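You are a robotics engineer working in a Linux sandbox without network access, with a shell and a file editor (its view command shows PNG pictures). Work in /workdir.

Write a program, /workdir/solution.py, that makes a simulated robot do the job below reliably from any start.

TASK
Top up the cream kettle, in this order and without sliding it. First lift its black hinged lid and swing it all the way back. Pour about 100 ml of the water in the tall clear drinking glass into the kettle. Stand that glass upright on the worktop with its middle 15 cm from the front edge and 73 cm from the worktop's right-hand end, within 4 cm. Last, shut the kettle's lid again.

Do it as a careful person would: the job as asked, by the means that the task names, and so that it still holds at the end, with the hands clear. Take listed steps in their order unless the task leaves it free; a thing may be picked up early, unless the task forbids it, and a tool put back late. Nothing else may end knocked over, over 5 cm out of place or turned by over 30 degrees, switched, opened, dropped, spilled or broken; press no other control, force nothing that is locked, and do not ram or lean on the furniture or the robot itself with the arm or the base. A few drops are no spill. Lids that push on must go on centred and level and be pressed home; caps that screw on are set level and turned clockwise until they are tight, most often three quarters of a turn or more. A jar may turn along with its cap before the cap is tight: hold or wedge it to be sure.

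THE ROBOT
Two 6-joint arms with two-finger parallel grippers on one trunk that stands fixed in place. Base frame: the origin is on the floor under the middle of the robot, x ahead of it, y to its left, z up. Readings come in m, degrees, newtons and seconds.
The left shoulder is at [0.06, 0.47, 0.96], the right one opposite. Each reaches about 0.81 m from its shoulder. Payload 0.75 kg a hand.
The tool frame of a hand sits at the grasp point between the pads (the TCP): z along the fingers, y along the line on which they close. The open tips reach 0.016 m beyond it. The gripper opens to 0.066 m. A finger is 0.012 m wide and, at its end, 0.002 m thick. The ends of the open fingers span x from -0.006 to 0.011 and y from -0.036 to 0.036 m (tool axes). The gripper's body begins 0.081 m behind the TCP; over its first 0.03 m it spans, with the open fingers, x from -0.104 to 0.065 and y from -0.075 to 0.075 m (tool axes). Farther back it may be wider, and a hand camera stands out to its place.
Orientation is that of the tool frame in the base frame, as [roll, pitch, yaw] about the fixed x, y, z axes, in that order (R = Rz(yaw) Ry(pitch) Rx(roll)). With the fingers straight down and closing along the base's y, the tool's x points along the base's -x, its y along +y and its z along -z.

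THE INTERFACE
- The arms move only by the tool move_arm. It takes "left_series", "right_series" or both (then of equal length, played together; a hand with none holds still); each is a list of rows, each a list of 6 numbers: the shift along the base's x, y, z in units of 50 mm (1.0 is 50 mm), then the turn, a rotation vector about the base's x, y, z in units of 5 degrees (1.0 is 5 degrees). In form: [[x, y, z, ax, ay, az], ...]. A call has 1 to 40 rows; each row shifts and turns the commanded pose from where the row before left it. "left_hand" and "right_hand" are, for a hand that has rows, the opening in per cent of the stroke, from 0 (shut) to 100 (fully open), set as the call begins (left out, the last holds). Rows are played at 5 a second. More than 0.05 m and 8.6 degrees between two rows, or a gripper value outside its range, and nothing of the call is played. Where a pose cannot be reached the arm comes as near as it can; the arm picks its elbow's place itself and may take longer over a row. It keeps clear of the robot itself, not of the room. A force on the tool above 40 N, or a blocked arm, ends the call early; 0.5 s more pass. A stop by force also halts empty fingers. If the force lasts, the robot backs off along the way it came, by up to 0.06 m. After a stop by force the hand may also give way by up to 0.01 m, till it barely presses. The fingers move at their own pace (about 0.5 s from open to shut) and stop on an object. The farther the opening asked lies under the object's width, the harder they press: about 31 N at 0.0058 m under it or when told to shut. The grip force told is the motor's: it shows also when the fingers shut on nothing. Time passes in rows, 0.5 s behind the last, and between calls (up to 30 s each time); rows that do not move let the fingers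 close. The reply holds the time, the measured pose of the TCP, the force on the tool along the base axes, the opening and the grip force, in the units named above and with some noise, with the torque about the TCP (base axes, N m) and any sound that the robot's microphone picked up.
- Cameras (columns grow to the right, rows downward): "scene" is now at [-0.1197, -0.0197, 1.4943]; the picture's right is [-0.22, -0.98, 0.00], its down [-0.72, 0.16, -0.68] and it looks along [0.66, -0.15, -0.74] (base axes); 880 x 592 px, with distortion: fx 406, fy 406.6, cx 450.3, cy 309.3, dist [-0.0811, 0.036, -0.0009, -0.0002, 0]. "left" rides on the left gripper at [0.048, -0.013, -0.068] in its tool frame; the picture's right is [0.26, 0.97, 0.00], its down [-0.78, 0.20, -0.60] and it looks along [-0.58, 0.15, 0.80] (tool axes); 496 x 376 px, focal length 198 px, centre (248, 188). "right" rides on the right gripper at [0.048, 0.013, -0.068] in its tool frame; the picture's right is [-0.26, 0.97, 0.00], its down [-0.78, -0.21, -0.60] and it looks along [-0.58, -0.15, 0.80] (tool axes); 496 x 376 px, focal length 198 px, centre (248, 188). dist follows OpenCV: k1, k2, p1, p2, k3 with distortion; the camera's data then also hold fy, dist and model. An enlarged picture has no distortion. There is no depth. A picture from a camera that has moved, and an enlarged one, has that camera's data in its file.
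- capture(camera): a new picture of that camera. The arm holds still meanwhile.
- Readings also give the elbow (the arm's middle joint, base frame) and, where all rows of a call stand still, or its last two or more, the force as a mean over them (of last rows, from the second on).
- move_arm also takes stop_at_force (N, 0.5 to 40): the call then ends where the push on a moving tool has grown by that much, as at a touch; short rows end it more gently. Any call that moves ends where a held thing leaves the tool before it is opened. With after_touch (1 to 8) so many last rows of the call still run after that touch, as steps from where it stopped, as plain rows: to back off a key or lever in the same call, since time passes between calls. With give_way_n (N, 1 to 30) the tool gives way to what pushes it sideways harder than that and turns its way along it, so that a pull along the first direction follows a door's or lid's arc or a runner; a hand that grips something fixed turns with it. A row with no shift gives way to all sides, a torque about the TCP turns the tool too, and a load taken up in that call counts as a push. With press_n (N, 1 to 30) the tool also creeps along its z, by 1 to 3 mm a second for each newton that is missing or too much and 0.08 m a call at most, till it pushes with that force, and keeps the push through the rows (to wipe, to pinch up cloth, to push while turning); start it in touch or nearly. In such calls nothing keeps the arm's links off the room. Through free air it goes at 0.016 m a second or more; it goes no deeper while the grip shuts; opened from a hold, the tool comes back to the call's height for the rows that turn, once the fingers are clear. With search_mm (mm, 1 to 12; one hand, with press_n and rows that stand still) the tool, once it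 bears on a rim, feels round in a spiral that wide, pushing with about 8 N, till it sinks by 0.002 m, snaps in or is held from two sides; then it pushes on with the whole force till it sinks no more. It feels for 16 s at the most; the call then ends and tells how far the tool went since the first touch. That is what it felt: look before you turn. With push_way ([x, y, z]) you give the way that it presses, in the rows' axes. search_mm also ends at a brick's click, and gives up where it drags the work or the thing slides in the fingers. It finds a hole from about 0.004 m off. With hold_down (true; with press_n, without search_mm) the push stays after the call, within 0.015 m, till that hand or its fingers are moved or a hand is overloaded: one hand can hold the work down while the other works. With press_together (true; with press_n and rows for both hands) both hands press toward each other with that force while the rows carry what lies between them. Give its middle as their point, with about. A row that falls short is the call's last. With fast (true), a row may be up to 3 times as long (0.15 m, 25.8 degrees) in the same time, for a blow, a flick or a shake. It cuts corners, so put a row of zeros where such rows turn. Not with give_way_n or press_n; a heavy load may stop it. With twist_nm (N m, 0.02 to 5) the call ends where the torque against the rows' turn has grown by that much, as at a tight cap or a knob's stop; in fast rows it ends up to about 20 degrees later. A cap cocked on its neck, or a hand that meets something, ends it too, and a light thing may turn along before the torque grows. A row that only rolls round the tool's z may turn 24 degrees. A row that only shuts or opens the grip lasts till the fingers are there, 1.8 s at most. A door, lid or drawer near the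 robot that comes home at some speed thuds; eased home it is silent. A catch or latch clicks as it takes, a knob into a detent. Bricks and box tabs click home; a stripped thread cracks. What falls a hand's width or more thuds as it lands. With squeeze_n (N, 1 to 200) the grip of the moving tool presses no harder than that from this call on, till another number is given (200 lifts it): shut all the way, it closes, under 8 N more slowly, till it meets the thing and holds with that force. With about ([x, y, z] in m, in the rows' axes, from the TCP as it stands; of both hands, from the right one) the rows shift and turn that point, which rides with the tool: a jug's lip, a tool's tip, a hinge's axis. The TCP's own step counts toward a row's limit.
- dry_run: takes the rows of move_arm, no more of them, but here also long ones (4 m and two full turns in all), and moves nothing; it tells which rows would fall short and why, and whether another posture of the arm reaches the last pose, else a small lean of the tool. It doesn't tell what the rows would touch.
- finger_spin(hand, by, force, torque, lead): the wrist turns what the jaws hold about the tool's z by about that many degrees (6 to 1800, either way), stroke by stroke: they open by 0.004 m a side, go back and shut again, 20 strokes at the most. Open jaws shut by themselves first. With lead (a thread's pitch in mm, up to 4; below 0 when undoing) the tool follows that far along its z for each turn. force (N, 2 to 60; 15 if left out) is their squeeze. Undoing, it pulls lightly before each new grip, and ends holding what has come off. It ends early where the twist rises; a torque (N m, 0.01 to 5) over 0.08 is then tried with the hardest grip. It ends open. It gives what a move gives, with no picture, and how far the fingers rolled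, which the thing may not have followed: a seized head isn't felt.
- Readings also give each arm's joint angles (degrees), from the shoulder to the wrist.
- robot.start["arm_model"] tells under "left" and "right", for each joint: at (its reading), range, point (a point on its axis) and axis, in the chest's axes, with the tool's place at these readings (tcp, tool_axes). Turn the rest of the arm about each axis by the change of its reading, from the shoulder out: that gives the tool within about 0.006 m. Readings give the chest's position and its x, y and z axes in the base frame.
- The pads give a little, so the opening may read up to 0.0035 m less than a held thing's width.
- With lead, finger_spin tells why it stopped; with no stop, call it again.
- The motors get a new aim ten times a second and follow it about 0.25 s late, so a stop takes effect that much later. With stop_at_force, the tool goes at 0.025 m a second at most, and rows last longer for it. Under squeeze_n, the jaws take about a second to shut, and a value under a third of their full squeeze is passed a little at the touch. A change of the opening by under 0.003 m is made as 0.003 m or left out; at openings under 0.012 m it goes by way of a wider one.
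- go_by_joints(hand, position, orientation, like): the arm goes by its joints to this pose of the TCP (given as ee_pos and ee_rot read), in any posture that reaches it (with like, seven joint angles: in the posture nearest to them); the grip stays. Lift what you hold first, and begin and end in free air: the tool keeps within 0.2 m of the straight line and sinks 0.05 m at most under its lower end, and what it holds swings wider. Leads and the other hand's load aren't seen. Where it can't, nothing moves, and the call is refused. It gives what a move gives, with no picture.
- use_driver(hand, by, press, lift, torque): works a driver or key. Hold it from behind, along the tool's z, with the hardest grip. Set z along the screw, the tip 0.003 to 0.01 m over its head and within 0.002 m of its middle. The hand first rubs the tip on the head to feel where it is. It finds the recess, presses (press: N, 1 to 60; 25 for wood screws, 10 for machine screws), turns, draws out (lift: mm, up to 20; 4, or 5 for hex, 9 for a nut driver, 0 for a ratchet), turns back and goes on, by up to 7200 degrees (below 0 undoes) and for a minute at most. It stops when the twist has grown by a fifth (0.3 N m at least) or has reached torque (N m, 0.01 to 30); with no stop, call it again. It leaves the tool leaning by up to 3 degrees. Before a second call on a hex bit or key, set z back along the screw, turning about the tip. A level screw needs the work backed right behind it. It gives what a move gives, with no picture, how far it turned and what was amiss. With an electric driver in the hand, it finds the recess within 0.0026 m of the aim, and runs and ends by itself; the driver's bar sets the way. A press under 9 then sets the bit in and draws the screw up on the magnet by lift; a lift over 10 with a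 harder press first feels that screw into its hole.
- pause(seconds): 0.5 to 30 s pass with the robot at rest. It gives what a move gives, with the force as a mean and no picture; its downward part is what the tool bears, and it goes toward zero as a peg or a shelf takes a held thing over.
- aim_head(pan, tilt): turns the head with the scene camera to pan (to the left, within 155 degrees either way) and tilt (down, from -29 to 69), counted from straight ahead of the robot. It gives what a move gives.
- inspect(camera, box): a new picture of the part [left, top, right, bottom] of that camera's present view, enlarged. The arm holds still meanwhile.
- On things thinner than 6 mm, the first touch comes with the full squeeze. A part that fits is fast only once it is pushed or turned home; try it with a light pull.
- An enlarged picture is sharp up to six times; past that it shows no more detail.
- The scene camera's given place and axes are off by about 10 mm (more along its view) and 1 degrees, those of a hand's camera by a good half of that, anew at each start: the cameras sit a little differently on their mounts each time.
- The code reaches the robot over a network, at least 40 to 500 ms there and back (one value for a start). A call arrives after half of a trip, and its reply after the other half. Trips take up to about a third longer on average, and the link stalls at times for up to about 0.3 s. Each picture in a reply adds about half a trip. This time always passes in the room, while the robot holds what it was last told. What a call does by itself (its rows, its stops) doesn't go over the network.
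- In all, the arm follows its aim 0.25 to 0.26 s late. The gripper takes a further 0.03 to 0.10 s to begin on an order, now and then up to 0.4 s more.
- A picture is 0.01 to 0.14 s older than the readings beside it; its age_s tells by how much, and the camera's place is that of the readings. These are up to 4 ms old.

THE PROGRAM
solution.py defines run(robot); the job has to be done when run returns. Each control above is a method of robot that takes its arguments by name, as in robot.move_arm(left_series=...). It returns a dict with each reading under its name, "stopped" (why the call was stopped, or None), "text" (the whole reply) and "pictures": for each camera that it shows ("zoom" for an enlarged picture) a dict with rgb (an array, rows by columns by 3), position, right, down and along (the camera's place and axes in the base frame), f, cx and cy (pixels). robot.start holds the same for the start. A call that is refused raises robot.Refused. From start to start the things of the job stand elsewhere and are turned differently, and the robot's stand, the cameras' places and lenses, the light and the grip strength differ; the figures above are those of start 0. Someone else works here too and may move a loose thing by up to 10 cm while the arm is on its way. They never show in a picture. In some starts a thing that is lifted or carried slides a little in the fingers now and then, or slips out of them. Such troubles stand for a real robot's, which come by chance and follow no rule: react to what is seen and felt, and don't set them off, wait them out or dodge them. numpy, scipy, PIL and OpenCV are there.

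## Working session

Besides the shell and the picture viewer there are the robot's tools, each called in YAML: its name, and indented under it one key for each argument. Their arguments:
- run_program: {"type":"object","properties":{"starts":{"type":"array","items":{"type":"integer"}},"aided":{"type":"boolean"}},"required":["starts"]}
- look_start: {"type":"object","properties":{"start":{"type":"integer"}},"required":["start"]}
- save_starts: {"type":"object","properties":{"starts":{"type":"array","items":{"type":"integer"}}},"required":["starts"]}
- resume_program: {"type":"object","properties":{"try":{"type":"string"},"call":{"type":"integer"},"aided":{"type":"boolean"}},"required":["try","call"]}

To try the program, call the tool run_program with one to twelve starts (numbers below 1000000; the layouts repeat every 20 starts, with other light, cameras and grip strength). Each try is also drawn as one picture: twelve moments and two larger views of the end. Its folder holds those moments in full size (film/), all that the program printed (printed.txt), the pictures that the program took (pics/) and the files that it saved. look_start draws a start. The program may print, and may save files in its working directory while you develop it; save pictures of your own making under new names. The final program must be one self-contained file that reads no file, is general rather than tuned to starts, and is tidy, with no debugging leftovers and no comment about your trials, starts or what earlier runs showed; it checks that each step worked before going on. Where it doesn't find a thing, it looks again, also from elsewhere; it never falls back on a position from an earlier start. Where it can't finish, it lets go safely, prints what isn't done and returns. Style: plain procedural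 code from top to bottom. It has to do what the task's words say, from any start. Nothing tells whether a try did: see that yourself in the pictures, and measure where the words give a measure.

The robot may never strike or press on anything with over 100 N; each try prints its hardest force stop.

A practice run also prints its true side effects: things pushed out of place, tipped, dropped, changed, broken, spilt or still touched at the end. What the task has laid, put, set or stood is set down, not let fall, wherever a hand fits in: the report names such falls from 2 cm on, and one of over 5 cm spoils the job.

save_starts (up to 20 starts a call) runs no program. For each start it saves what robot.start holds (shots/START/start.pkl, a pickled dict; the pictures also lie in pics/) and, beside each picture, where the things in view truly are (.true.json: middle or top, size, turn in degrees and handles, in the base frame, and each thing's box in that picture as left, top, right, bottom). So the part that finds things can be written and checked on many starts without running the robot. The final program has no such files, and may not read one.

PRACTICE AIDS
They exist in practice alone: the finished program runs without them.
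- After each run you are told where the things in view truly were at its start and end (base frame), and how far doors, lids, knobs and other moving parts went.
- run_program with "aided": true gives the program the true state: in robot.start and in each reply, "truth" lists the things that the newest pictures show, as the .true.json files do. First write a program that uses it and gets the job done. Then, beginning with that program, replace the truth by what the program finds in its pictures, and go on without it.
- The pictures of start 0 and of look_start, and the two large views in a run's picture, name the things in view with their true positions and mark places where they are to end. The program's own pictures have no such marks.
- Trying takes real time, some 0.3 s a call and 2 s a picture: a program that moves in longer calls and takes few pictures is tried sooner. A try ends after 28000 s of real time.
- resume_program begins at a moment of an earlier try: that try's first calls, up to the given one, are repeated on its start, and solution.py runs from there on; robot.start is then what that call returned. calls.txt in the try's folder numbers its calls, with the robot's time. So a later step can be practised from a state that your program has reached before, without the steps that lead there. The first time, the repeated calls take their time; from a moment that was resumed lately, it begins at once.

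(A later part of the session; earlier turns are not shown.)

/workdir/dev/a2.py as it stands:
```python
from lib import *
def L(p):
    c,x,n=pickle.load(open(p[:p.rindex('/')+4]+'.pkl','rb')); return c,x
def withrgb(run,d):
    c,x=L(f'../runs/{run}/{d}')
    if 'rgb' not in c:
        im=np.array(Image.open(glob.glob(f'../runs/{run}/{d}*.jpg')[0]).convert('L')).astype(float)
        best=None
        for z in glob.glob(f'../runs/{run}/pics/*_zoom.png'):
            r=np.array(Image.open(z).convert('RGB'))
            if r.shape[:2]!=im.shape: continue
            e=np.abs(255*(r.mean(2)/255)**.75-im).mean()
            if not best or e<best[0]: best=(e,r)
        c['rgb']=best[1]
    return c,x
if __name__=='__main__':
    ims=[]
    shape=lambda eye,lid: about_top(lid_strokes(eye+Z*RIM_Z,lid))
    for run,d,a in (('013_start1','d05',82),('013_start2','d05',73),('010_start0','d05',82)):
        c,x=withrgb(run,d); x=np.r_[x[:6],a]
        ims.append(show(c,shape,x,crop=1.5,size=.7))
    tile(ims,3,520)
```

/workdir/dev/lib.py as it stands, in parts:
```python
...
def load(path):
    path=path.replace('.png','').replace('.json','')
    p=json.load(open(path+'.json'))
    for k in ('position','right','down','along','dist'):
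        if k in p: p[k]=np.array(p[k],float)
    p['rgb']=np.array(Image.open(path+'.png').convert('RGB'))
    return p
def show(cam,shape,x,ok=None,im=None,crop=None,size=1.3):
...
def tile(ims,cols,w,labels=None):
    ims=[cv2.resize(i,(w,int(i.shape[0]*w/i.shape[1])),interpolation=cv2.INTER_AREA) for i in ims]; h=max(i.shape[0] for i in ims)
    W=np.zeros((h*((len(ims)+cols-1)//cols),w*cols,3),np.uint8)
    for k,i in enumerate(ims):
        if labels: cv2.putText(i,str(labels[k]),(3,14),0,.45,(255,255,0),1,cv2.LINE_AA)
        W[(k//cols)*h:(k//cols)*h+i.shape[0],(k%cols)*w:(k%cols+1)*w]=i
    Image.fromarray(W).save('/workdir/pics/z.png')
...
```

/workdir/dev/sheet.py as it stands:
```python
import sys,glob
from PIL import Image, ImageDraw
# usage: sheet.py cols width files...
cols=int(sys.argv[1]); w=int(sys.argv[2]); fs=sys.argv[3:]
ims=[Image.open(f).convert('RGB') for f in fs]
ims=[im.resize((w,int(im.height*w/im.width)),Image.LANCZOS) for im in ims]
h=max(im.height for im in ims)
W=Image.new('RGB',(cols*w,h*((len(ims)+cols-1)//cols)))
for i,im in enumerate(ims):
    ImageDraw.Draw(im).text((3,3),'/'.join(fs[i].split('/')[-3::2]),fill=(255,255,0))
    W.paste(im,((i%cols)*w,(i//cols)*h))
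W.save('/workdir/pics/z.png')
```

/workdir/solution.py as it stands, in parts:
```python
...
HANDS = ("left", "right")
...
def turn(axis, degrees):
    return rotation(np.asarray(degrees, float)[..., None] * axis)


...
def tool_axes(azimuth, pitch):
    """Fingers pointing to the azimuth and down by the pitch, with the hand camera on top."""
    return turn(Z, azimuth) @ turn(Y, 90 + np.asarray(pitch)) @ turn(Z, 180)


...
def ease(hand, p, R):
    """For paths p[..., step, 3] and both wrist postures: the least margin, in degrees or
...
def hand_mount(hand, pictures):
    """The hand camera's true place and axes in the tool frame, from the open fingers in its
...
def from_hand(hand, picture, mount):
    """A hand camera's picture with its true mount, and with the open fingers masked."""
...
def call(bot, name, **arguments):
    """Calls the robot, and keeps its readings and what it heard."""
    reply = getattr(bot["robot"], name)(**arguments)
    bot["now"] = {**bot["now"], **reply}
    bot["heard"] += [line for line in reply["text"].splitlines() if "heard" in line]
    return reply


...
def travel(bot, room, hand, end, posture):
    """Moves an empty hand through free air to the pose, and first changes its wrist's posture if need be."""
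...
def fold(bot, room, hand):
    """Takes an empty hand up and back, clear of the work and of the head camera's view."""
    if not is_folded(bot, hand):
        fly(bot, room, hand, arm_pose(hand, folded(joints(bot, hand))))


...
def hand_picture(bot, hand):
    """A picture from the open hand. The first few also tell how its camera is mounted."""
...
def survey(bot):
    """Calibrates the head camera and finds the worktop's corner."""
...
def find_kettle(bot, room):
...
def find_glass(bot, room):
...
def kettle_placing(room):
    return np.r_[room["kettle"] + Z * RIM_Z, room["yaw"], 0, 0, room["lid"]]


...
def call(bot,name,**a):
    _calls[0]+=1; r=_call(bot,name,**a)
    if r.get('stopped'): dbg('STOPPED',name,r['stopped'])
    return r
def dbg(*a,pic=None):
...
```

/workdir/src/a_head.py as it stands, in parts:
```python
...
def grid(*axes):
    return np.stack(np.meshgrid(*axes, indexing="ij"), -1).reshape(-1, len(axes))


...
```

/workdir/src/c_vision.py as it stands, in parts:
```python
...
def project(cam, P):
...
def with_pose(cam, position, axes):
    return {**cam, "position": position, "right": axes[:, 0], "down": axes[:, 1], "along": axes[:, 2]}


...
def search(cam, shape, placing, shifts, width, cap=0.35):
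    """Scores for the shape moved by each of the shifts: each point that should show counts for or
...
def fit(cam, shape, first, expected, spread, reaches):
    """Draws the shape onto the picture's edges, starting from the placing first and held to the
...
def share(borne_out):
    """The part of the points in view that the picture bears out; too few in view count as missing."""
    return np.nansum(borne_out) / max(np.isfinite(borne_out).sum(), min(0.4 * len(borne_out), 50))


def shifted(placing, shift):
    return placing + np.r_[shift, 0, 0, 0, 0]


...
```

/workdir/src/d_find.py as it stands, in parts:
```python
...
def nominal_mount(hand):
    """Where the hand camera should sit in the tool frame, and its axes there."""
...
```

```bash
cd /workdir && grep "glass look" runs/014_start{32,20}/log.txt | tail -n +4| cut -c1-150; python3 dev/sheet.py 3 600 runs/014_start26/d14*.jpg runs/014_start32/d08*.jpg runs/014_start28/d08*.jpg runs/014_start26/d04*.jpg $(ls runs/014_start32/*glass_look.jpg | tail -1) $(ls runs/014_start20/*glass_look.jpg | tail -1)
```

```text
runs/014_start32/log.txt:[47] d15 glass look right 0.052 0.875 [ 0.0051 -0.0066  0.0053] [ 2.1491  0.8441 -0.0005] 0.073
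runs/014_start32/log.txt:[79] d27 glass look right 0.125 0.667 [ 0.0012  0.0017 -0.0034] [-0.2418 -0.2842 -0.    ] 0.108
runs/014_start32/log.txt:[91] d32 glass look right 0.25 0.729 [ 0.0022  0.0009 -0.0059] [ 0.3393 -0.5426 -0.0001] 0.108
runs/014_start32/log.txt:[103] d37 glass look right 0.208 0.688 [ 0.0034 -0.0004 -0.0056] [ 0.6974 -0.2339  0.    ] 0.108
runs/014_start20/log.txt:[30] d08 glass look right 0.792 0.729 [-0.013   0.0049  0.0011] [-1.0563 -0.7177 -0.0001] 0.066
runs/014_start20/log.txt:[33] d09 glass look right 0.26 0.729 [-0.0106  0.0073 -0.0026] [ 2.0385 -1.0493  0.0004] 0.066
runs/014_start20/log.txt:[36] d10 glass look right 0.156 0.771 [-0.0109  0.0092 -0.003 ] [ 2.0448 -0.985   0.0003] 0.066
runs/014_start20/log.txt:[68] d22 glass look left 0.479 0.25 [-0.0089 -0.0058 -0.0127] [2.4217 1.4308 0.0014] 0.103
runs/014_start20/log.txt:[79] d27 glass look left 0.167 0.604 [-0.0063  0.0022 -0.0185] [0.0302 0.4244 0.    ] 0.103
runs/014_start20/log.txt:[86] d31 glass look left 0.167 0.646 [-0.0115  0.002  -0.0152] [ 0.6581 -1.2444  0.0001] 0.104
runs/014_start20/log.txt:[97] d36 glass look left 0.062 0.604 [-0.0081  0.0024 -0.022 ] [-0.6672 -0.0327 -0.    ] 0.103
```

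View /workdir/pics/z.png

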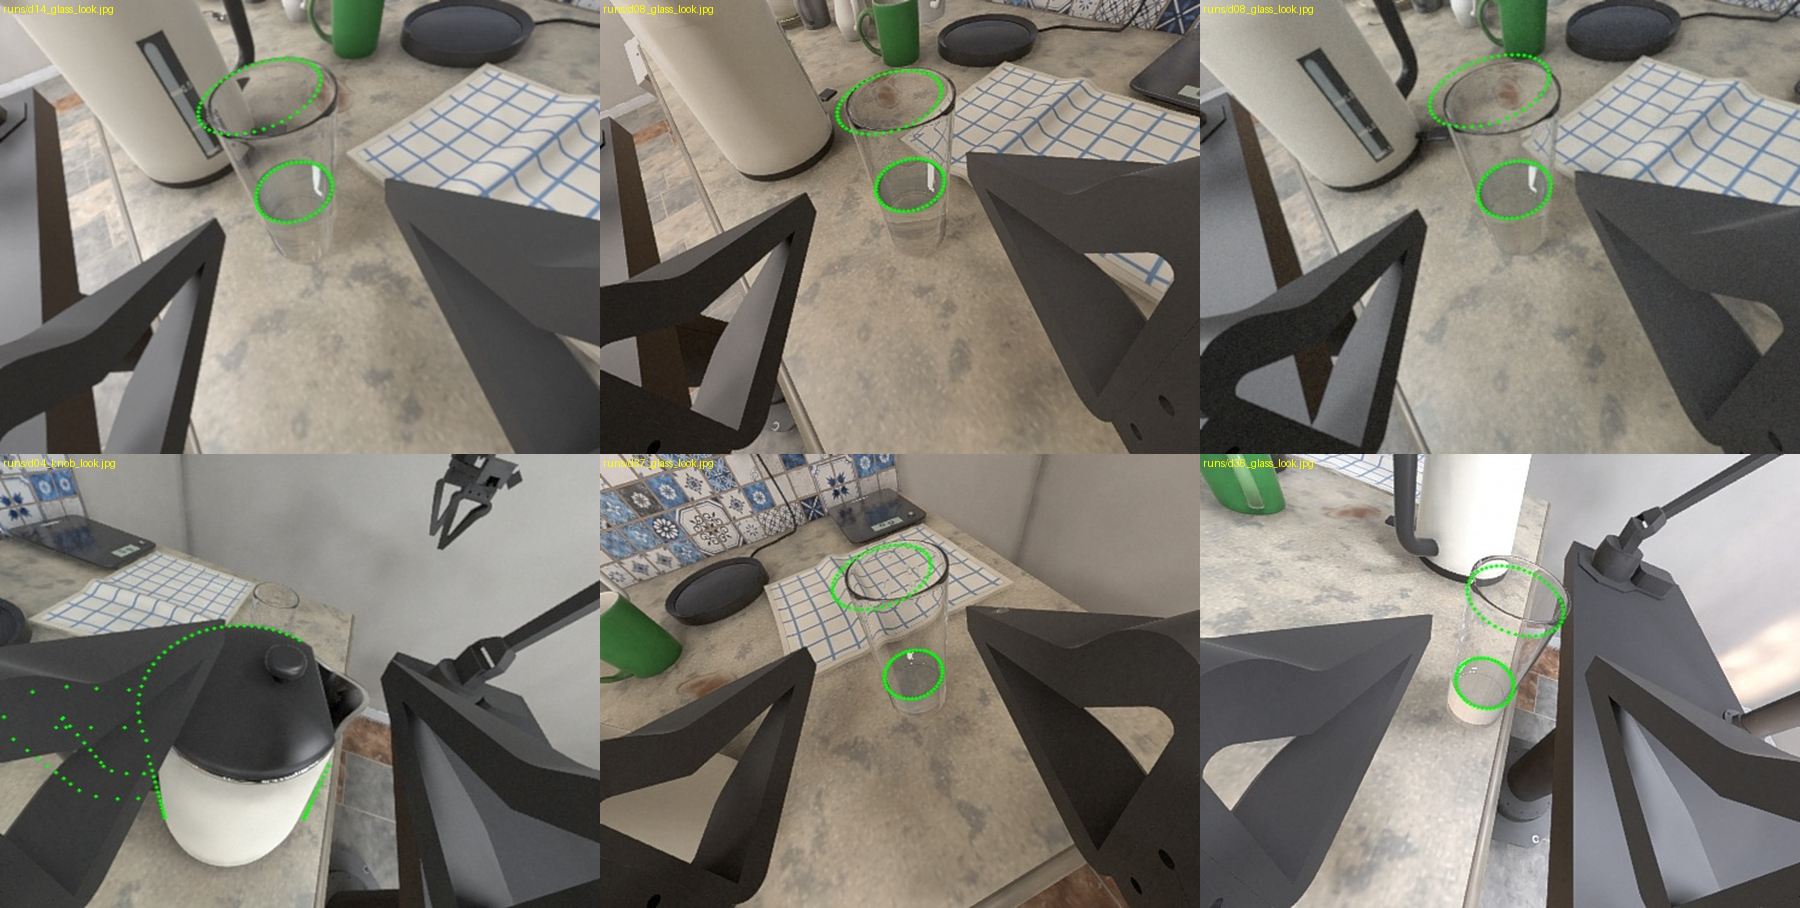

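```bash
cd /workdir && for s in 22 33 23 36; do echo == $s; grep -v "d.. glass \[\|held\|glass look\|carry\|at glass\|corner\|recover" runs/014_start$s/log.txt | cut -c1-150 | head -34; done
```

```text
== 22
[8] d01 kettle [  0.4225   0.0198   1.1038 -21.0368   0.0605  -0.0393   0.    ] [(0.7973856209150327), (0.489010989010989)]
[10] STEP poured 0.0 lid 0 to goal [ 0.0192 -0.5278  0.    ]
[13] mount right [ 0.0018 -0.0016 -0.0086] [(0.7368421052631579), (0.4605263157894737)]
[13] d03 knob look right 0.88 [-0.006  -0.0034  0.0105] [-0.5315  1.9368 -1.0382]
[15] mount right [ 0.0018 -0.0016 -0.0086] [(0.6973684210526315), (0.5657894736842105)]
[15] d04 knob look right 0.78 [-0.0039 -0.005   0.0106] [-0.0822  2.3431 -0.9026]
[20] knob grip 0.021
[29] d07 kettle [  0.4225   0.02     1.1036 -20.8699   0.0378  -0.0286   0.    ] [(0.8051948051948052), (0.4945054945054945)]
[31] STEP poured -0.17 lid 0 to goal [ 0.0189 -0.5276  0.    ]
[33] mount right [ 0.0018 -0.0016 -0.0086] [(0.6842105263157895), (0.5)]
[33] d09 knob look right 0.84 [-0.006  -0.0035  0.0109] [-0.5919  2.0827 -0.8907]
[35] mount right [ 0.0018 -0.0016 -0.0086] [(0.6710526315789473), (0.4605263157894737)]
[35] d10 knob look right 0.82 [-0.0051 -0.0048  0.0108] [-0.1208  2.0727 -0.9835]
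[39] knob grip 0.024
[48] d13 kettle [  0.4208   0.0206   1.1036 -21.1624   0.0612  -0.0519   0.    ] [(0.7922077922077922), (0.489010989010989)]
[50] STEP poured -0.052 lid 0 to goal [ 0.0192 -0.5277  0.    ]
[52] mount right [ 0.0018 -0.0016 -0.0086] [(0.631578947368421), (0.4473684210526316)]
[52] d15 knob look right 0.82 [-0.0051 -0.0044  0.0108] [-0.3222  2.1543 -0.7354]
[54] mount right [ 0.0018 -0.0016 -0.0086] [(0.5921052631578947), (0.4868421052631579)]
[54] d16 knob look right 0.8 [-0.0045 -0.0048  0.0108] [-0.1666  2.2554 -0.683 ]
[59] knob grip 0.022
[68] d19 kettle [  0.4192   0.0207   1.1038 -20.6317   0.0866  -0.1054   0.    ] [(0.8246753246753247), (0.4945054945054945)]
[70] STEP poured -0.155 lid 0 to goal [ 0.0189 -0.5276  0.    ]
[72] mount right [ 0.0018 -0.0016 -0.0086] [(0.4342105263157895), (0.47368421052631576)]
[72] d21 knob look right 0.86 [-0.005  -0.004   0.0106] [-0.4155  1.9735 -0.3308]
[74] mount right [ 0.0018 -0.0016 -0.0086] [(0.4868421052631579), (0.5526315789473685)]
[74] d22 knob look right 0.78 [-0.004  -0.0047  0.0107] [-0.2068  2.106  -0.3387]
[78] knob grip 0.022
== 33
[8] d01 kettle [   0.4564    0.0464    1.1036 -155.8949    0.0587   -0.0555    0.    ] [(0.6598639455782312), (0.4634146341463415)]
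[10] STEP poured 0.0 lid 0 to goal [ 0.0211 -0.3689  0.    ]
[13] mount left [ 0.0054 -0.0027 -0.0018] [(0.9868421052631579), (0.631578947368421)]
[13] d03 knob look left 0.554 [0.0081 0.0036 0.0116] [-4.8352 -1.27   -0.2335]
[15] d04 knob look left 0.674 [0.0063 0.005  0.0125] [-4.3391 -2.8773  1.2563]
[17] knob grip 0.022
[18] swung 0.021 1.7 [13.3, -16.5, 7.4]
[20] d05 swung 0.022 2.3 [11.5, -20.4, 3.5]
[22] released ['heard: click']
[25] d06 kettle [   0.4548    0.0465    1.1034 -157.9081    0.0528   -0.0383    0.    ] [(0.673469387755102), (0.48466257668711654)]
[27] STEP poured -0.033 lid 0 to goal [ 0.021  -0.3688  0.    ]
[30] d08 knob look left 0.415 [0.0086 0.0014 0.0161] [-2.6859 -1.6154  0.2731]
[31] d09 TROUBLE the kettle is not where it was
[38] d11 kettle [   0.4548    0.0465    1.1034 -157.8989    0.0462   -0.0371    0.    ] [(0.6666666666666666), (0.4723926380368098)]
[40] STEP poured -0.024 lid 0 to goal [ 0.021  -0.3689  0.    ]
[42] d13 knob look left 0.598 [ 0.0028 -0.0008  0.0131] [-3.2306 -3.6271  0.5064]
[44] d14 knob look left 0.671 [0.0064 0.0048 0.0125] [-4.4656 -2.884   1.3932]
[48] knob grip 0.021
[49] swung 0.021 2.3 [13.3, -15.0, 8.5]
[51] d15 swung 0.021 2.4 [9.4, -12.2, 3.7]
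[53] released []
[56] d16 kettle [   0.4505    0.0456    1.1056 -160.7248   -0.0733   -0.001    72.7637] [(0.7074829931972789), (0.7267080745341615)]
[58] STEP poured -0.093 lid 73 to goal [ 0.0209 -0.3688  0.    ]
[61] mount right [-0.0013  0.0006  0.0071] [(0.9736842105263158), (0.9736842105263158)]
[68] glass grip 0.06 29.1
[76] near [ 0.0001 -0.0037  0.0025] [1.5, 9.4, -1.6]
[77] STOPPED move_arm stopped in row 4 (right hand): the force on the tool changed by as much as was asked; the commanded pose now lies on the row's l
[77] down [ 0.0006 -0.0039  0.0026] [1.5, -0.5, 0.7]
[82] d24 kettle [   0.4505    0.0456    1.1056 -160.7042   -0.0751   -0.0069   72.7787] [(0.7074829931972789), (0.7204968944099379)]
[84] STEP poured 1.644 lid 73 to goal [-0.0812 -0.0066  0.    ]
== 23
[8] d01 kettle [   0.5057   -0.0523    1.1026 -164.8882    0.0449    0.1011    0.    ] [(0.6959459459459459), (0.48484848484848486)]
[10] STEP poured 0.0 lid 0 to goal [-0.0293 -0.5235  0.    ]
[13] mount right [0.0065 0.0023 0.0003] [(0.9342105263157895), (0.8947368421052632)]
[13] d03 knob look right 0.781 [-0.008   0.0014 -0.004 ] [-0.9922  2.3915  1.8472]
[15] d04 knob look right 0.703 [-0.0077  0.0032 -0.0038] [-1.6122  2.4567  2.0545]
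[17] knob grip 0.023
[18] swung 0.022 3.5 [12.1, 11.8, 4.6]
[20] d05 swung 0.023 2.9 [5.4, 6.1, 11.9]
[22] released []
[25] d06 kettle [   0.4977   -0.0521    1.1055 -161.0988   -0.0473    0.009    83.0572] [(0.6394557823129252), (0.6666666666666666)]
[27] STEP poured -0.082 lid 82.0 to goal [-0.0296 -0.5234  0.    ]
[36] glass grip 0.061 29.6
[38] pour plan 2.542 [85.0656 -0.7018 -0.1971  0.02    0.0173  0.0578  0.0029  0.08    0.0451]
[40] d12 kettle check [-0.0001 -0.     -0.0005  0.0238 -0.0522  0.0139  0.9784] 0.693 0.4
[44] d14 pouring 81.375
[45] tilt 81.375 reached 81.236 [ 0.002   0.0029 -0.001 ] []
[50] d17 level 0.667 likely 49.181 seen 66.186
[50] poured 78.893 lag 2.041
[50] pour plan 1.174 [85.4979 -0.2237  0.9199  0.02    0.0138  0.0639  0.      0.0798  0.0342]
[52] d18 kettle check [-0.0001 -0.     -0.0005  0.0192 -0.0455  0.0139  0.858 ] 0.693 0.4
[56] d20 pouring 83.416
[57] tilt 83.416 reached 83.676 [0.001  0.0009 0.0022] []
[62] d23 level 0.611 likely 46.016 seen 39.324
[62] poured 105.755 lag 1.173
[68] near [ 0.0008 -0.0004  0.0035] [2.2, -0.6, 4.6]
[69] down [ 0.0006 -0.001  -0.008 ] [0.7, 1.4, 6.4]
[74] d26 kettle [   0.4975   -0.0521    1.1056 -161.1061   -0.0453   -0.0107   82.6876] [(0.6462585034013606), (0.6787878787878788)]
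[76] STEP poured 99.812 lid 82.0 to goal [-0.0469 -0.512   0.    ]
[88] glass grip 0.06 28.9
[95] near [ 0.0005 -0.002   0.0001] [4.6, 11.3, 0.4]
[96] down [-0.0009 -0.0006 -0.0001] [0.8, 3.0, 2.2]
[101] d34 kettle [   0.4976   -0.0521    1.1056 -161.087    -0.0347    0.0038   82.4619] [(0.6394557823129252), (0.6787878787878788)]
[103] STEP poured 104.373 lid 82 to goal [-0.0815 -0.0206  0.    ]
[106] mount left [-0.0024 -0.0015  0.0025] [(0.9736842105263158), (0.7368421052631579)]
== 36
[8] d01 kettle [   0.5428   -0.0053    1.1043 -141.9317    0.1441   -0.145     0.    ] [(0.7278911564625851), (0.5602409638554217)]
[10] STEP poured 0.0 lid 0 to goal [ 0.0167 -0.3873  0.    ]
[13] mount left [ 0.0066 -0.0046  0.0044] [(1.0), (0.9473684210526315)]
[13] d03 knob look left 0.727 [-0.0118 -0.0094  0.007 ] [-0.6781 -1.8599 -0.6515]
[15] d04 knob look left 0.944 [-0.0128 -0.0101  0.0069] [-0.5643 -1.8742 -0.9151]
[17] knob grip 0.022
[18] swung 0.022 2.0 [3.2, -6.0, 4.6]
[20] d05 swung 0.021 1.1 [3.4, -5.6, 2.8]
[22] released []
[25] d06 kettle [   0.5383   -0.0037    1.1058 -142.7116   -0.1058   -0.0357   81.957 ] [(0.6870748299319728), (0.7951807228915663)]
[27] STEP poured -0.028 lid 82 to goal [ 0.0166 -0.3873  0.    ]
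[30] mount right [-0.0024 -0.0015  0.0014] [(1.0), (0.9868421052631579)]
[38] glass grip 0.06 33.2
[46] near [-0.0006  0.0001  0.0039] [1.3, 3.4, 1.9]
[47] down [-0.0009  0.0006 -0.0047] [0.1, 3.4, 3.5]
[52] d14 kettle [   0.5383   -0.0037    1.1058 -142.7233   -0.1142   -0.0328   81.9716] [(0.6938775510204082), (0.7951807228915663)]
[54] STEP poured 1.417 lid 82 to goal [-0.0807 -0.0203  0.    ]
[62] glass grip 0.059 33.3
[64] pour plan 13.641 [-49.4687   0.0399  13.0754   0.0129   0.0111   0.0688   0.0992   0.08     0.0776]
[66] d20 kettle check [ 0.0005  0.0002 -0.0008  0.019  -0.1309 -0.0208  0.3509] 0.765 0.619
[70] d22 pouring 80.47
[71] tilt 80.47 reached 80.755 [ 0.0008 -0.0011  0.0017] []
[76] d25 level 0.304 likely 53.076 seen 53.132
[76] poured 99.335 lag 0.0
[81] near [-0.001   0.0014  0.0034] [2.2, 0.3, 2.6]
[82] down [ 0.0012 -0.0002 -0.0044] [2.0, 0.7, 4.8]
[87] d28 kettle [   0.5383   -0.0036    1.1058 -142.6889   -0.117    -0.0498   82.264 ] [(0.6530612244897959), (0.7771084337349398)]
[89] STEP poured 92.634 lid 82 to goal [-0.0061 -0.0011  0.    ]
[92] d30 knob look left 0.821 [-0.0245 -0.0214 -0.0008] [-1.7742 -1.4991  0.0185]
[94] d31 knob look left 0.825 [-0.0246 -0.0227  0.0014] [-0.8444 -0.894   0.8954]
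[97] released ['heard: click']
[100] d32 kettle [   0.5408   -0.0042    1.1033 -142.5743    0.1493   -0.0452    0.    ] [(0.7142857142857143), (0.5421686746987951)]
[102] STEP poured 92.49 lid 0 to goal [-0.0061 -0.0012  0.    ]
```

```bash
cd /workdir && python3 dev/sheet.py 3 600 $(ls runs/014_start22/*knob_look.jpg | head -2) $(ls runs/014_start22/*TROUBLE.jpg | head -1) $(ls runs/014_start33/*knob_look.jpg | head -4 | tail -2) $(ls runs/014_start33/*swung.jpg | head -1)
```

```text
(no output)
```

View /workdir/pics/z.png

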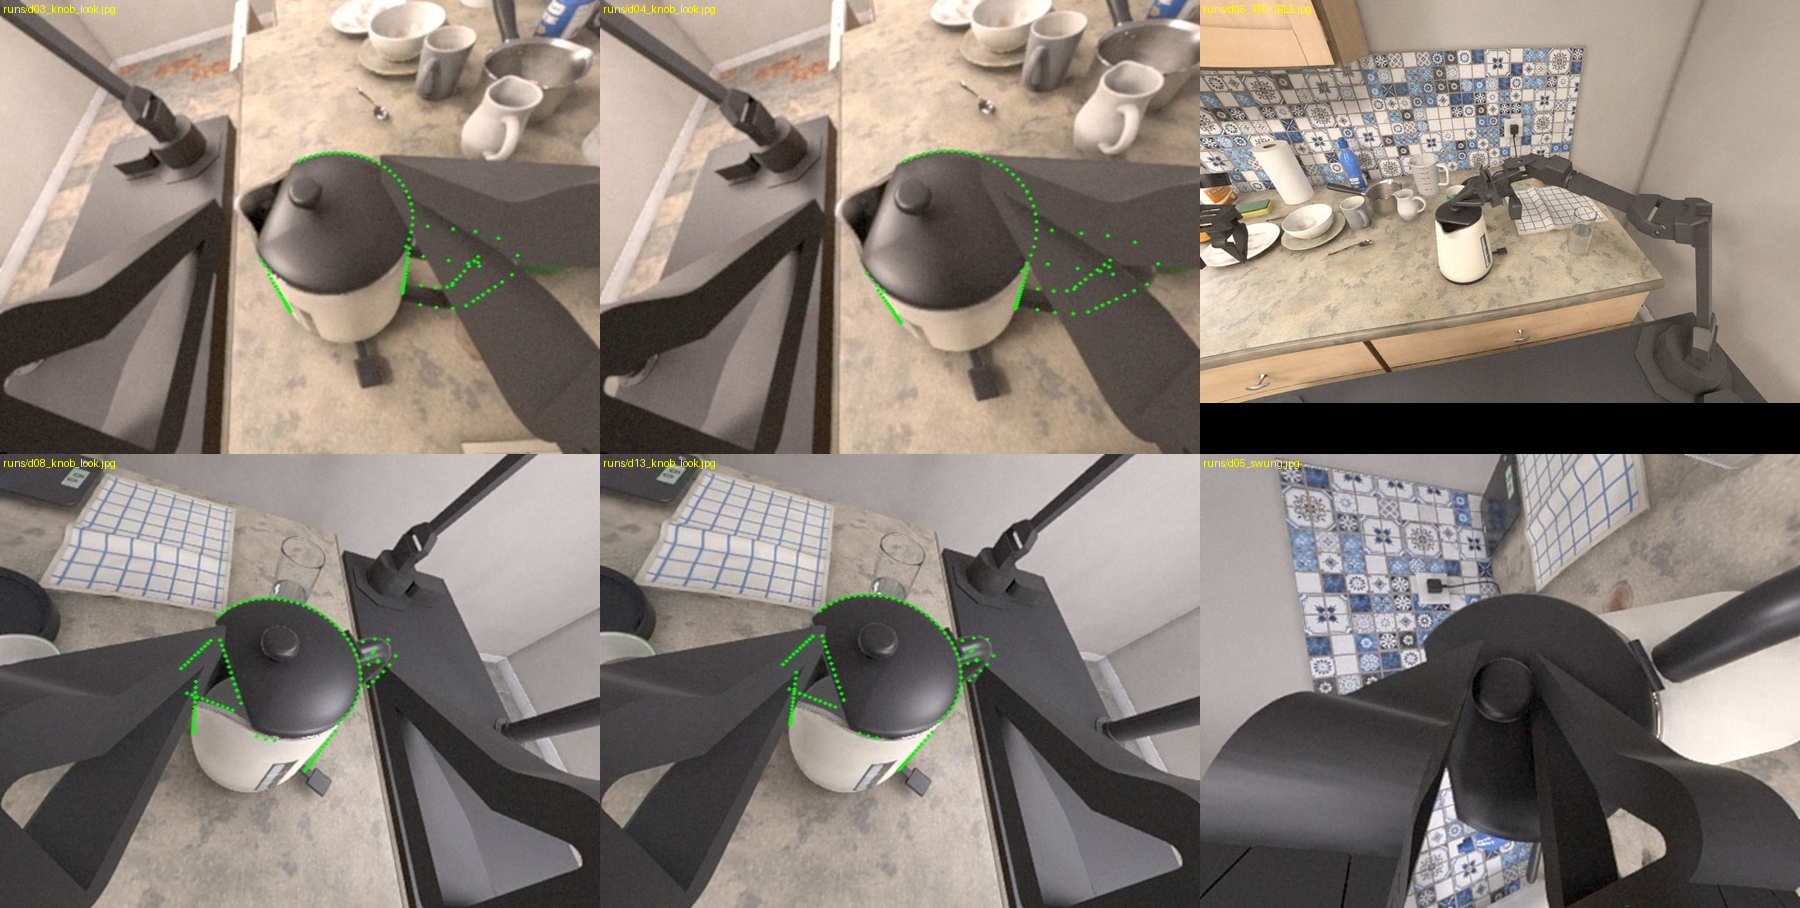

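```bash
cd /workdir/dev && cat > a6.py <<'E'
from a2 import *
F=sorted(glob.glob('../runs/01[34]_start*/d0[34]_knob_look.jpg'))
ims=[]
for f in F:
    c,x=L(f)
    if 'rgb' not in c: continue
    u=project(c,x[:3]); h=115
    im=np.clip(255*(c['rgb']/255)**0.5,0,255).astype(np.uint8)
    if 'd04' in f: ims.append(cv2.warpAffine(im,np.array([[220/h,0,220-u[0]*220/h],[0,220/h,220-u[1]*220/h]]),(440,440),flags=cv2.INTER_CUBIC))
tile(ims,4,440)
E
python3 a6.py
```

```text
(no output)
```

View /workdir/pics/z.png

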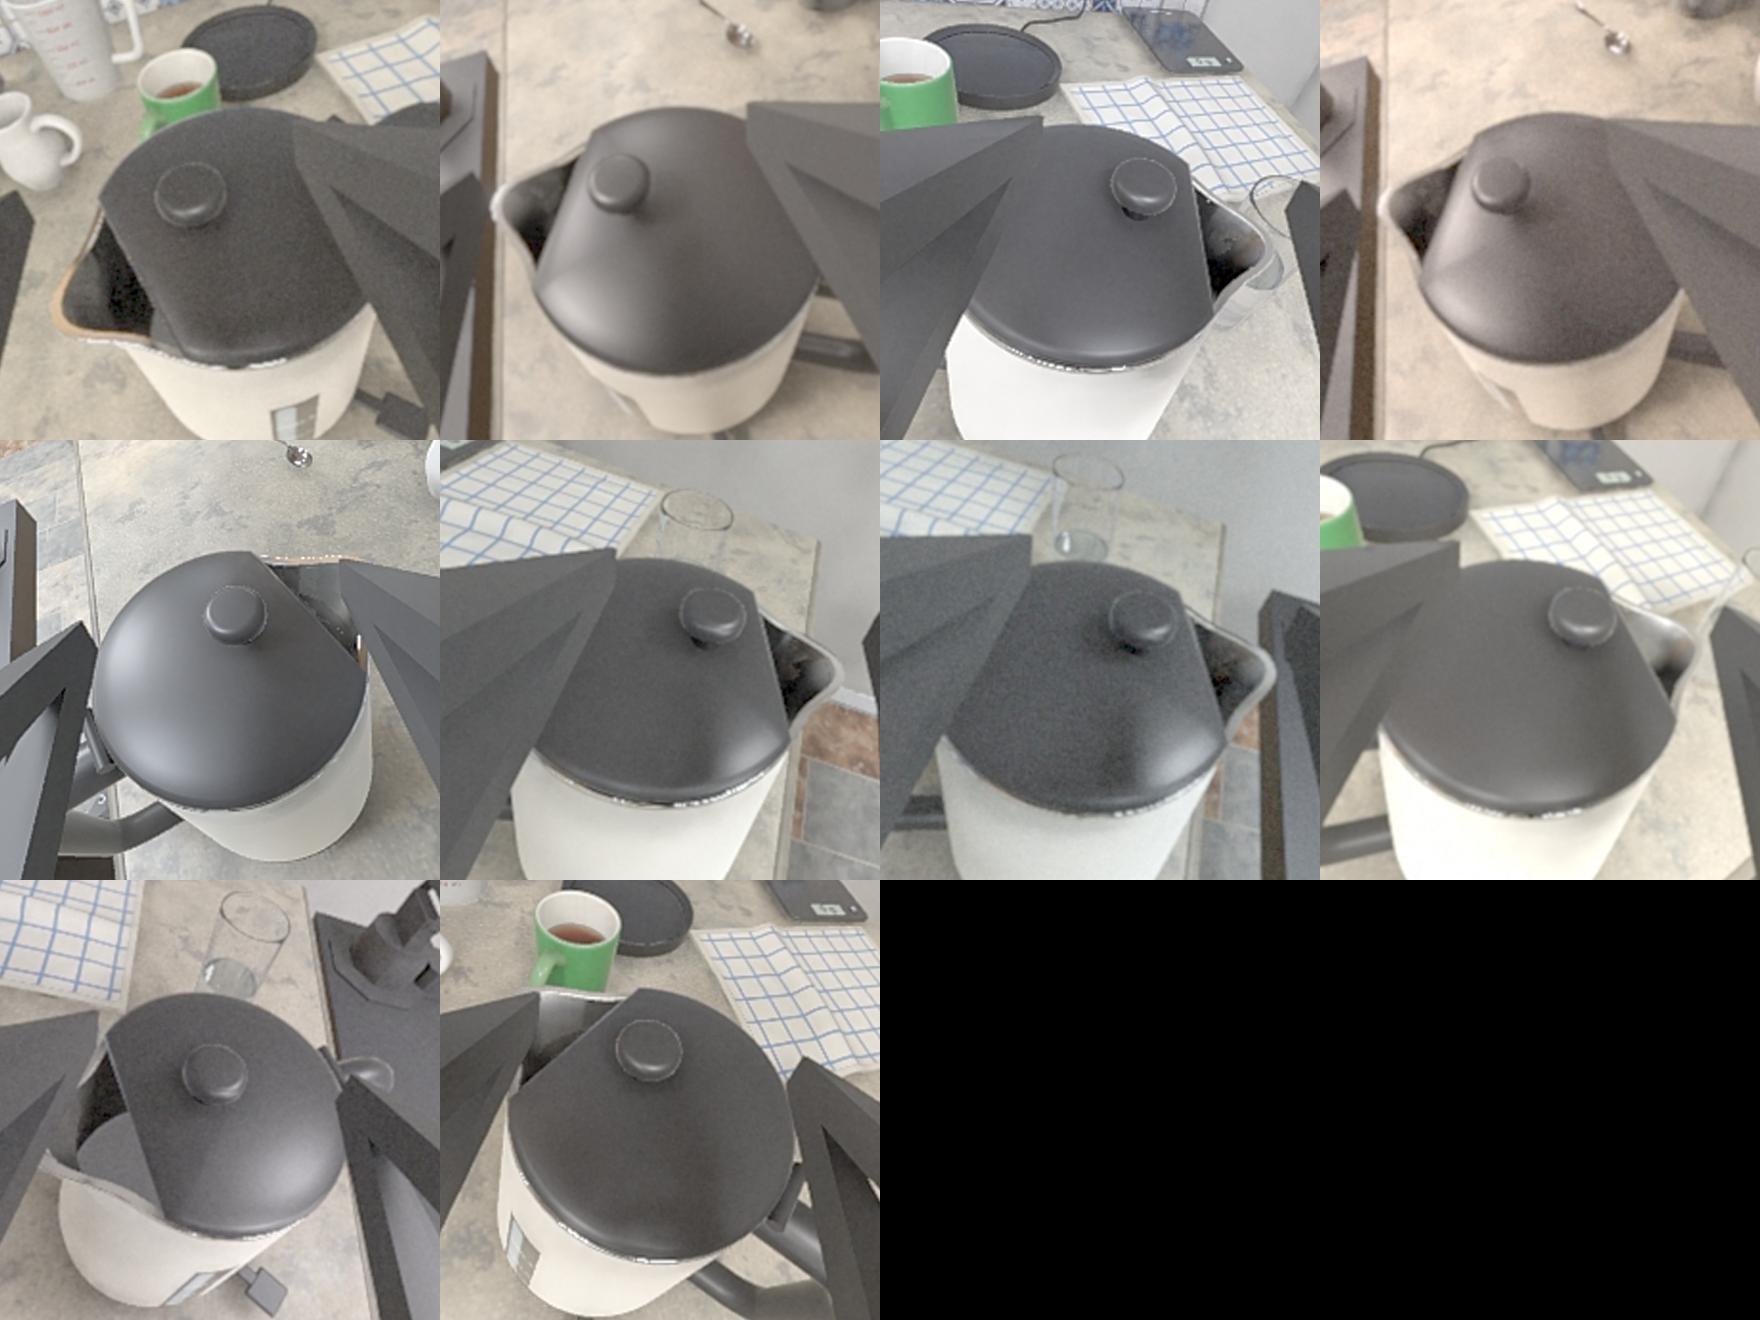

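```bash
cd /workdir/dev && ls ../runs/014_start22/pics | head -12 && cat > a7.py <<'E'
from a2 import *
ims=[];lab=[]
for run,hand in (('014_start22','right'),('014_start28','left'),('014_start23','right')):
    fs=sorted(glob.glob(f'../runs/{run}/pics/*_{hand}.png'))[:2]
    for f in fs:
        pic=load(f); place,axes=nominal_mount(hand)
        cam=with_pose({**pic,'shades':{}},place,axes)
        expected = np.r_[place * [1, 0, 1], 0, 0, 0, 0]
        shifts = grid(*[np.arange(-0.024, 0.0241, 0.002)] * 3)
        x = shifted(expected, shifts[search(cam, finger_shape, expected, shifts, 0.002, 0.6).argmax()])
        x, ok = fit(cam, finger_shape, x, expected, [0.005] * 3 + [0.4] * 4, (0.004, 0.002, 0.001))
        ims.append(show(cam,finger_shape,x,ok,size=1)); lab.append(f'{run} {f[-13:]} {((x-expected)[:3]*1000).round(1)} {x[3:6].round(1)} {share(ok):.2f}')
tile(ims,3,600,lab)
E
python3 a7.py; python3 -c "
import json
for t in json.load(open('/workdir/shots/0/pics/000_scene.true.json'))['things'][:4]: print(t)"
```

```text
000_left.json
000_left.png
000_right.json
000_right.png
000_scene.json
000_scene.png
002_scene.json
002_scene.png
004_scene.json
004_scene.png
006_scene.json
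006_scene.png
{'name': 'kettle lid', 'centre': [0.438, -0.089, 1.109], 'handles': [[0.432, -0.104, 1.132]], 'moves': 'turns', 'axis': [-0.93, 0.38, 0.0], 'pivot': [0.46, -0.035, 1.109], 'now': -0.0, 'shut_open': [0.0, 82.0], 'box': [370, 197, 442, 242]}
{'name': 'tall glass', 'centre': [0.45, -0.25, 0.985], 'size': [0.064, 0.062, 0.15], 'yaw': -62.0, 'tilt': 0, 'foot_top_z': [0.91, 1.06], 'box': [478, 215, 517, 296]}
{'name': 'kettle', 'centre': [0.449, -0.063, 1.008], 'size': [0.219, 0.156, 0.196], 'yaw': 68.0, 'tilt': 0, 'foot_top_z': [0.91, 1.106], 'handles': [[0.484, 0.024, 1.023]], 'box': [336, 208, 461, 333]}
{'name': 'deep worktop', 'top': [0.67, 0.12, 0.91], 'size': [1.36, 0.7], 'yaw': -90.0}
```

View /workdir/pics/z.png

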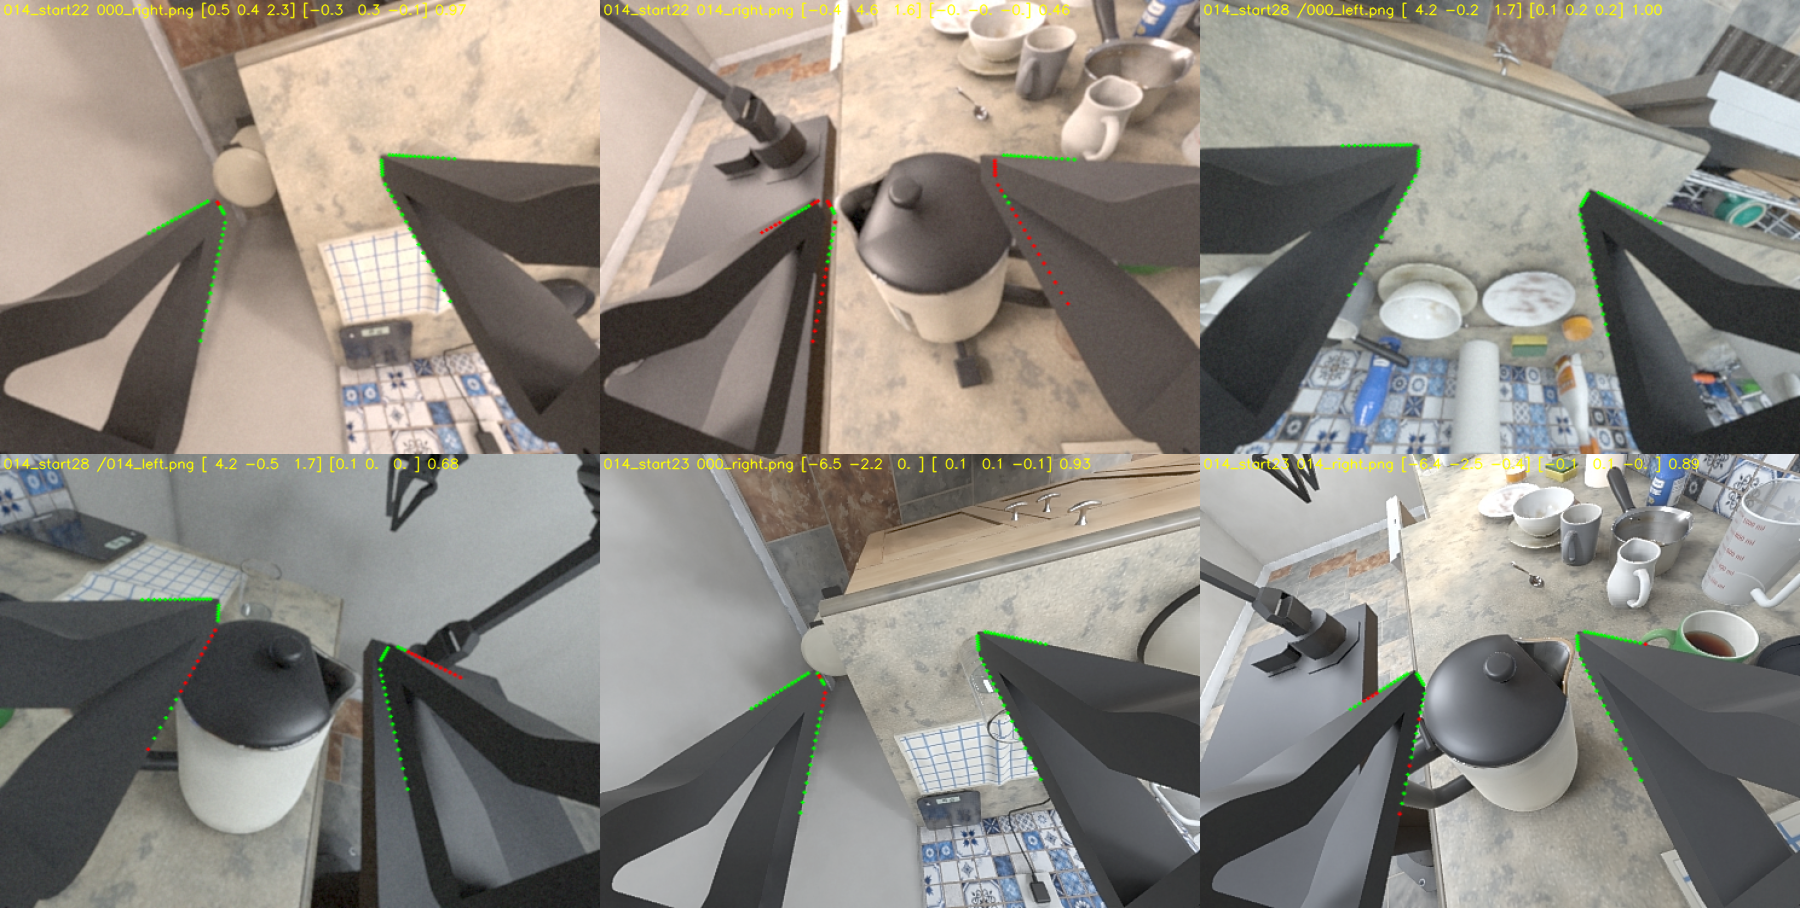

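```bash
cd /workdir/dev && cat > a8.py <<'E'
from a2 import *
for d in [f'../shots/{s}' for s in range(20)]+sorted(glob.glob('../runs/014_start*')):
    print(d[-7:],*[f'{hand[0]} {m[2]:.2f} {((m[0]-nominal_mount(hand)[0])*1000).round()}' for hand in HANDS for m in [hand_mount(hand,[load(f'{d}/pics/000_{hand}')])]],end=' | ')
E
python3 a8.py; cat > x_side.py <<'E'

def run(robot):
    bot = {"robot": robot, "now": robot.start, "heard": [], "head": np.zeros(6), "grip": None,
           "play": {hand: np.zeros(6) for hand in HANDS},
           "mount": {hand: hand_mount(hand, [robot.start["pictures"][hand]]) for hand in HANDS},
           "fingers": {hand: [robot.start["pictures"][hand]] for hand in HANDS}}
    room = survey(bot)
    find_kettle(bot, room); find_glass(bot, room)
    hand = 'left'
    for az, z in ((-22, 1.075), (-68, 1.075)):
        R = tool_axes(az, -8); p = room['kettle'] * [1, 1, 0] + Z * z - turn(Z, az)[:, 0] * 0.14 - R[:,1]*0.0
        post = int(ease(hand, p[None], R[None]).argmax())
        travel(bot, room, hand, (p, R), post)
        cam = hand_picture(bot, hand)
        dbg('side', pic=(cam, kettle_shape, kettle_placing(room)))
        u = project(cam, room['kettle'] + Z * .2)
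        z = call(bot, 'inspect', camera=hand, box=[int(v) for v in (u[0] - 100, max(u[1] - 60,0), u[0] + 100, u[1] + 50)])['pictures']['zoom']
        dbg('sidezoom', pic=(from_hand(hand, z, bot['mount'][hand]) if 0 else z, None, None))
    fold(bot, room, hand)
E
cd ..; cat src/[a-z]_*.py dev/x_side.py > solution.py
```

```text
shots/0 l 1.00 [-2.  2. -3.] r 1.00 [ 1.  1. -5.] | shots/1 l 0.99 [-9.  4.  4.] r 0.93 [-3.  3.  2.] | shots/2 l 1.00 [-3.  4. -1.] r 0.92 [-3. -4. -0.] | shots/3 l 1.00 [ 2.  1. -3.] r 0.96 [ 5. -5. -3.] | shots/4 l 1.00 [-3.  5.  3.] r 0.92 [ 1.  2. -2.] | shots/5 l 1.00 [ 2. -2. -8.] r 0.95 [ 3. -2.  6.] | shots/6 l 1.00 [ 6. -4. -6.] r 0.97 [-4. -2. -1.] | shots/7 l 0.99 [-8. -1.  9.] r 1.00 [-4.  0. -4.] | shots/8 l 1.00 [2. 5. 3.] r 0.93 [  4.   3. -10.] | shots/9 l 0.99 [ 1. -0. -8.] r 0.71 [  7.   2. -10.] | hots/10 l 1.00 [  3.  -5. -10.] r 1.00 [-2.  9.  3.] | hots/11 l 1.00 [ 3. -1. -2.] r 0.87 [3. 2. 3.] | hots/12 l 0.99 [-8. -3.  3.] r 1.00 [-7.  2.  3.] | hots/13 l 1.00 [ 3. -2. -3.] r 0.96 [ 1.  5. -6.] | hots/14 l 1.00 [ 2.  1. -2.] r 0.92 [-8. -6. 15.] | hots/15 l 1.00 [ 3. -8. -4.] r 1.00 [-2.  6. -7.] | hots/16 l 1.00 [-5. -2. -1.] r 1.00 [  9.   6. -11.] | hots/17 l 1.00 [ 1. -7. -9.] r 0.71 [ 8.  2. -1.] | hots/18 l 1.00 [ 5. -2. -4.] r 1.00 [-6. -1. 11.] | hots/19 l 1.00 [11.  1. -3.] r 1.00 [-3. -4.  3.] | start20 l 1.00 [-0. -5. -2.] r 0.99 [-2. -1.  3.] | start22 l 0.99 [-1.  1. -3.] r 0.97 [-1. -0. -2.] | start23 l 1.00 [-2. -2.  3.] r 0.93 [ 7.  2. -0.] | start26 l 1.00 [ 2. -3.  0.] r 0.92 [6. 0. 4.] | start28 l 1.00 [-4.  0. -2.] r 0.99 [ 6.  2. -4.] | start32 l 0.99 [ 0.  3. -2.] r 1.00 [-2.  4. -6.] | start33 l 1.00 [ 5. -3. -2.] r 1.00 [-1.  1.  7.] | start36 l 1.00 [ 7. -5.  4.] r 1.00 [-2. -1.  1.] | 
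```

run_program:
  starts: [0]

```text
start 0: the program ran to its end; ended at 41 s after 20 calls; force stops 0; side effects: none; picture: runs/015_start0/film.png
truly, at the start (base frame, m): kettle lid middle [0.438, -0.089, 1.109], turned to -0.0 degrees (shut 0.0, open 82.0); tall glass middle [0.45, -0.25, 0.985], turned -62.0 degrees; kettle middle [0.449, -0.063, 1.008], turned 68.0 degrees; deep worktop top [0.67, 0.12, 0.91], turned -90.0 degrees; dirty teaspoon middle [0.6, 0.34, 0.917], turned -78.0 degrees
truly, at the end (base frame, m): kettle lid middle [0.438, -0.089, 1.109], turned to -0.0 degrees (shut 0.0, open 82.0); tall glass middle [0.45, -0.25, 0.985], turned -62.0 degrees; kettle middle [0.449, -0.063, 1.008], turned 68.0 degrees; deep worktop top [0.67, 0.12, 0.91], turned -90.0 degrees
truly, parts that move: kettle lid turns from 0 (shut) to 82 (open) degrees: -0 at the start, -0 to -0 on the way, -0 at the end; tea drawer slides from 0 (shut) to 400 (open) mm: 0 at the start, 0 to 0 on the way, 0 at the end; kettle switch turns from 0 (shut) to 14 (open) degrees: -0 at the start, -0 to -0 on the way, -0 at the end
```

```bash
cd /workdir && python3 dev/sheet.py 2 880 runs/015_start0/d0[46]_*.jpg runs/015_start0/d0[35]_*.jpg
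```

```text
(no output)
```

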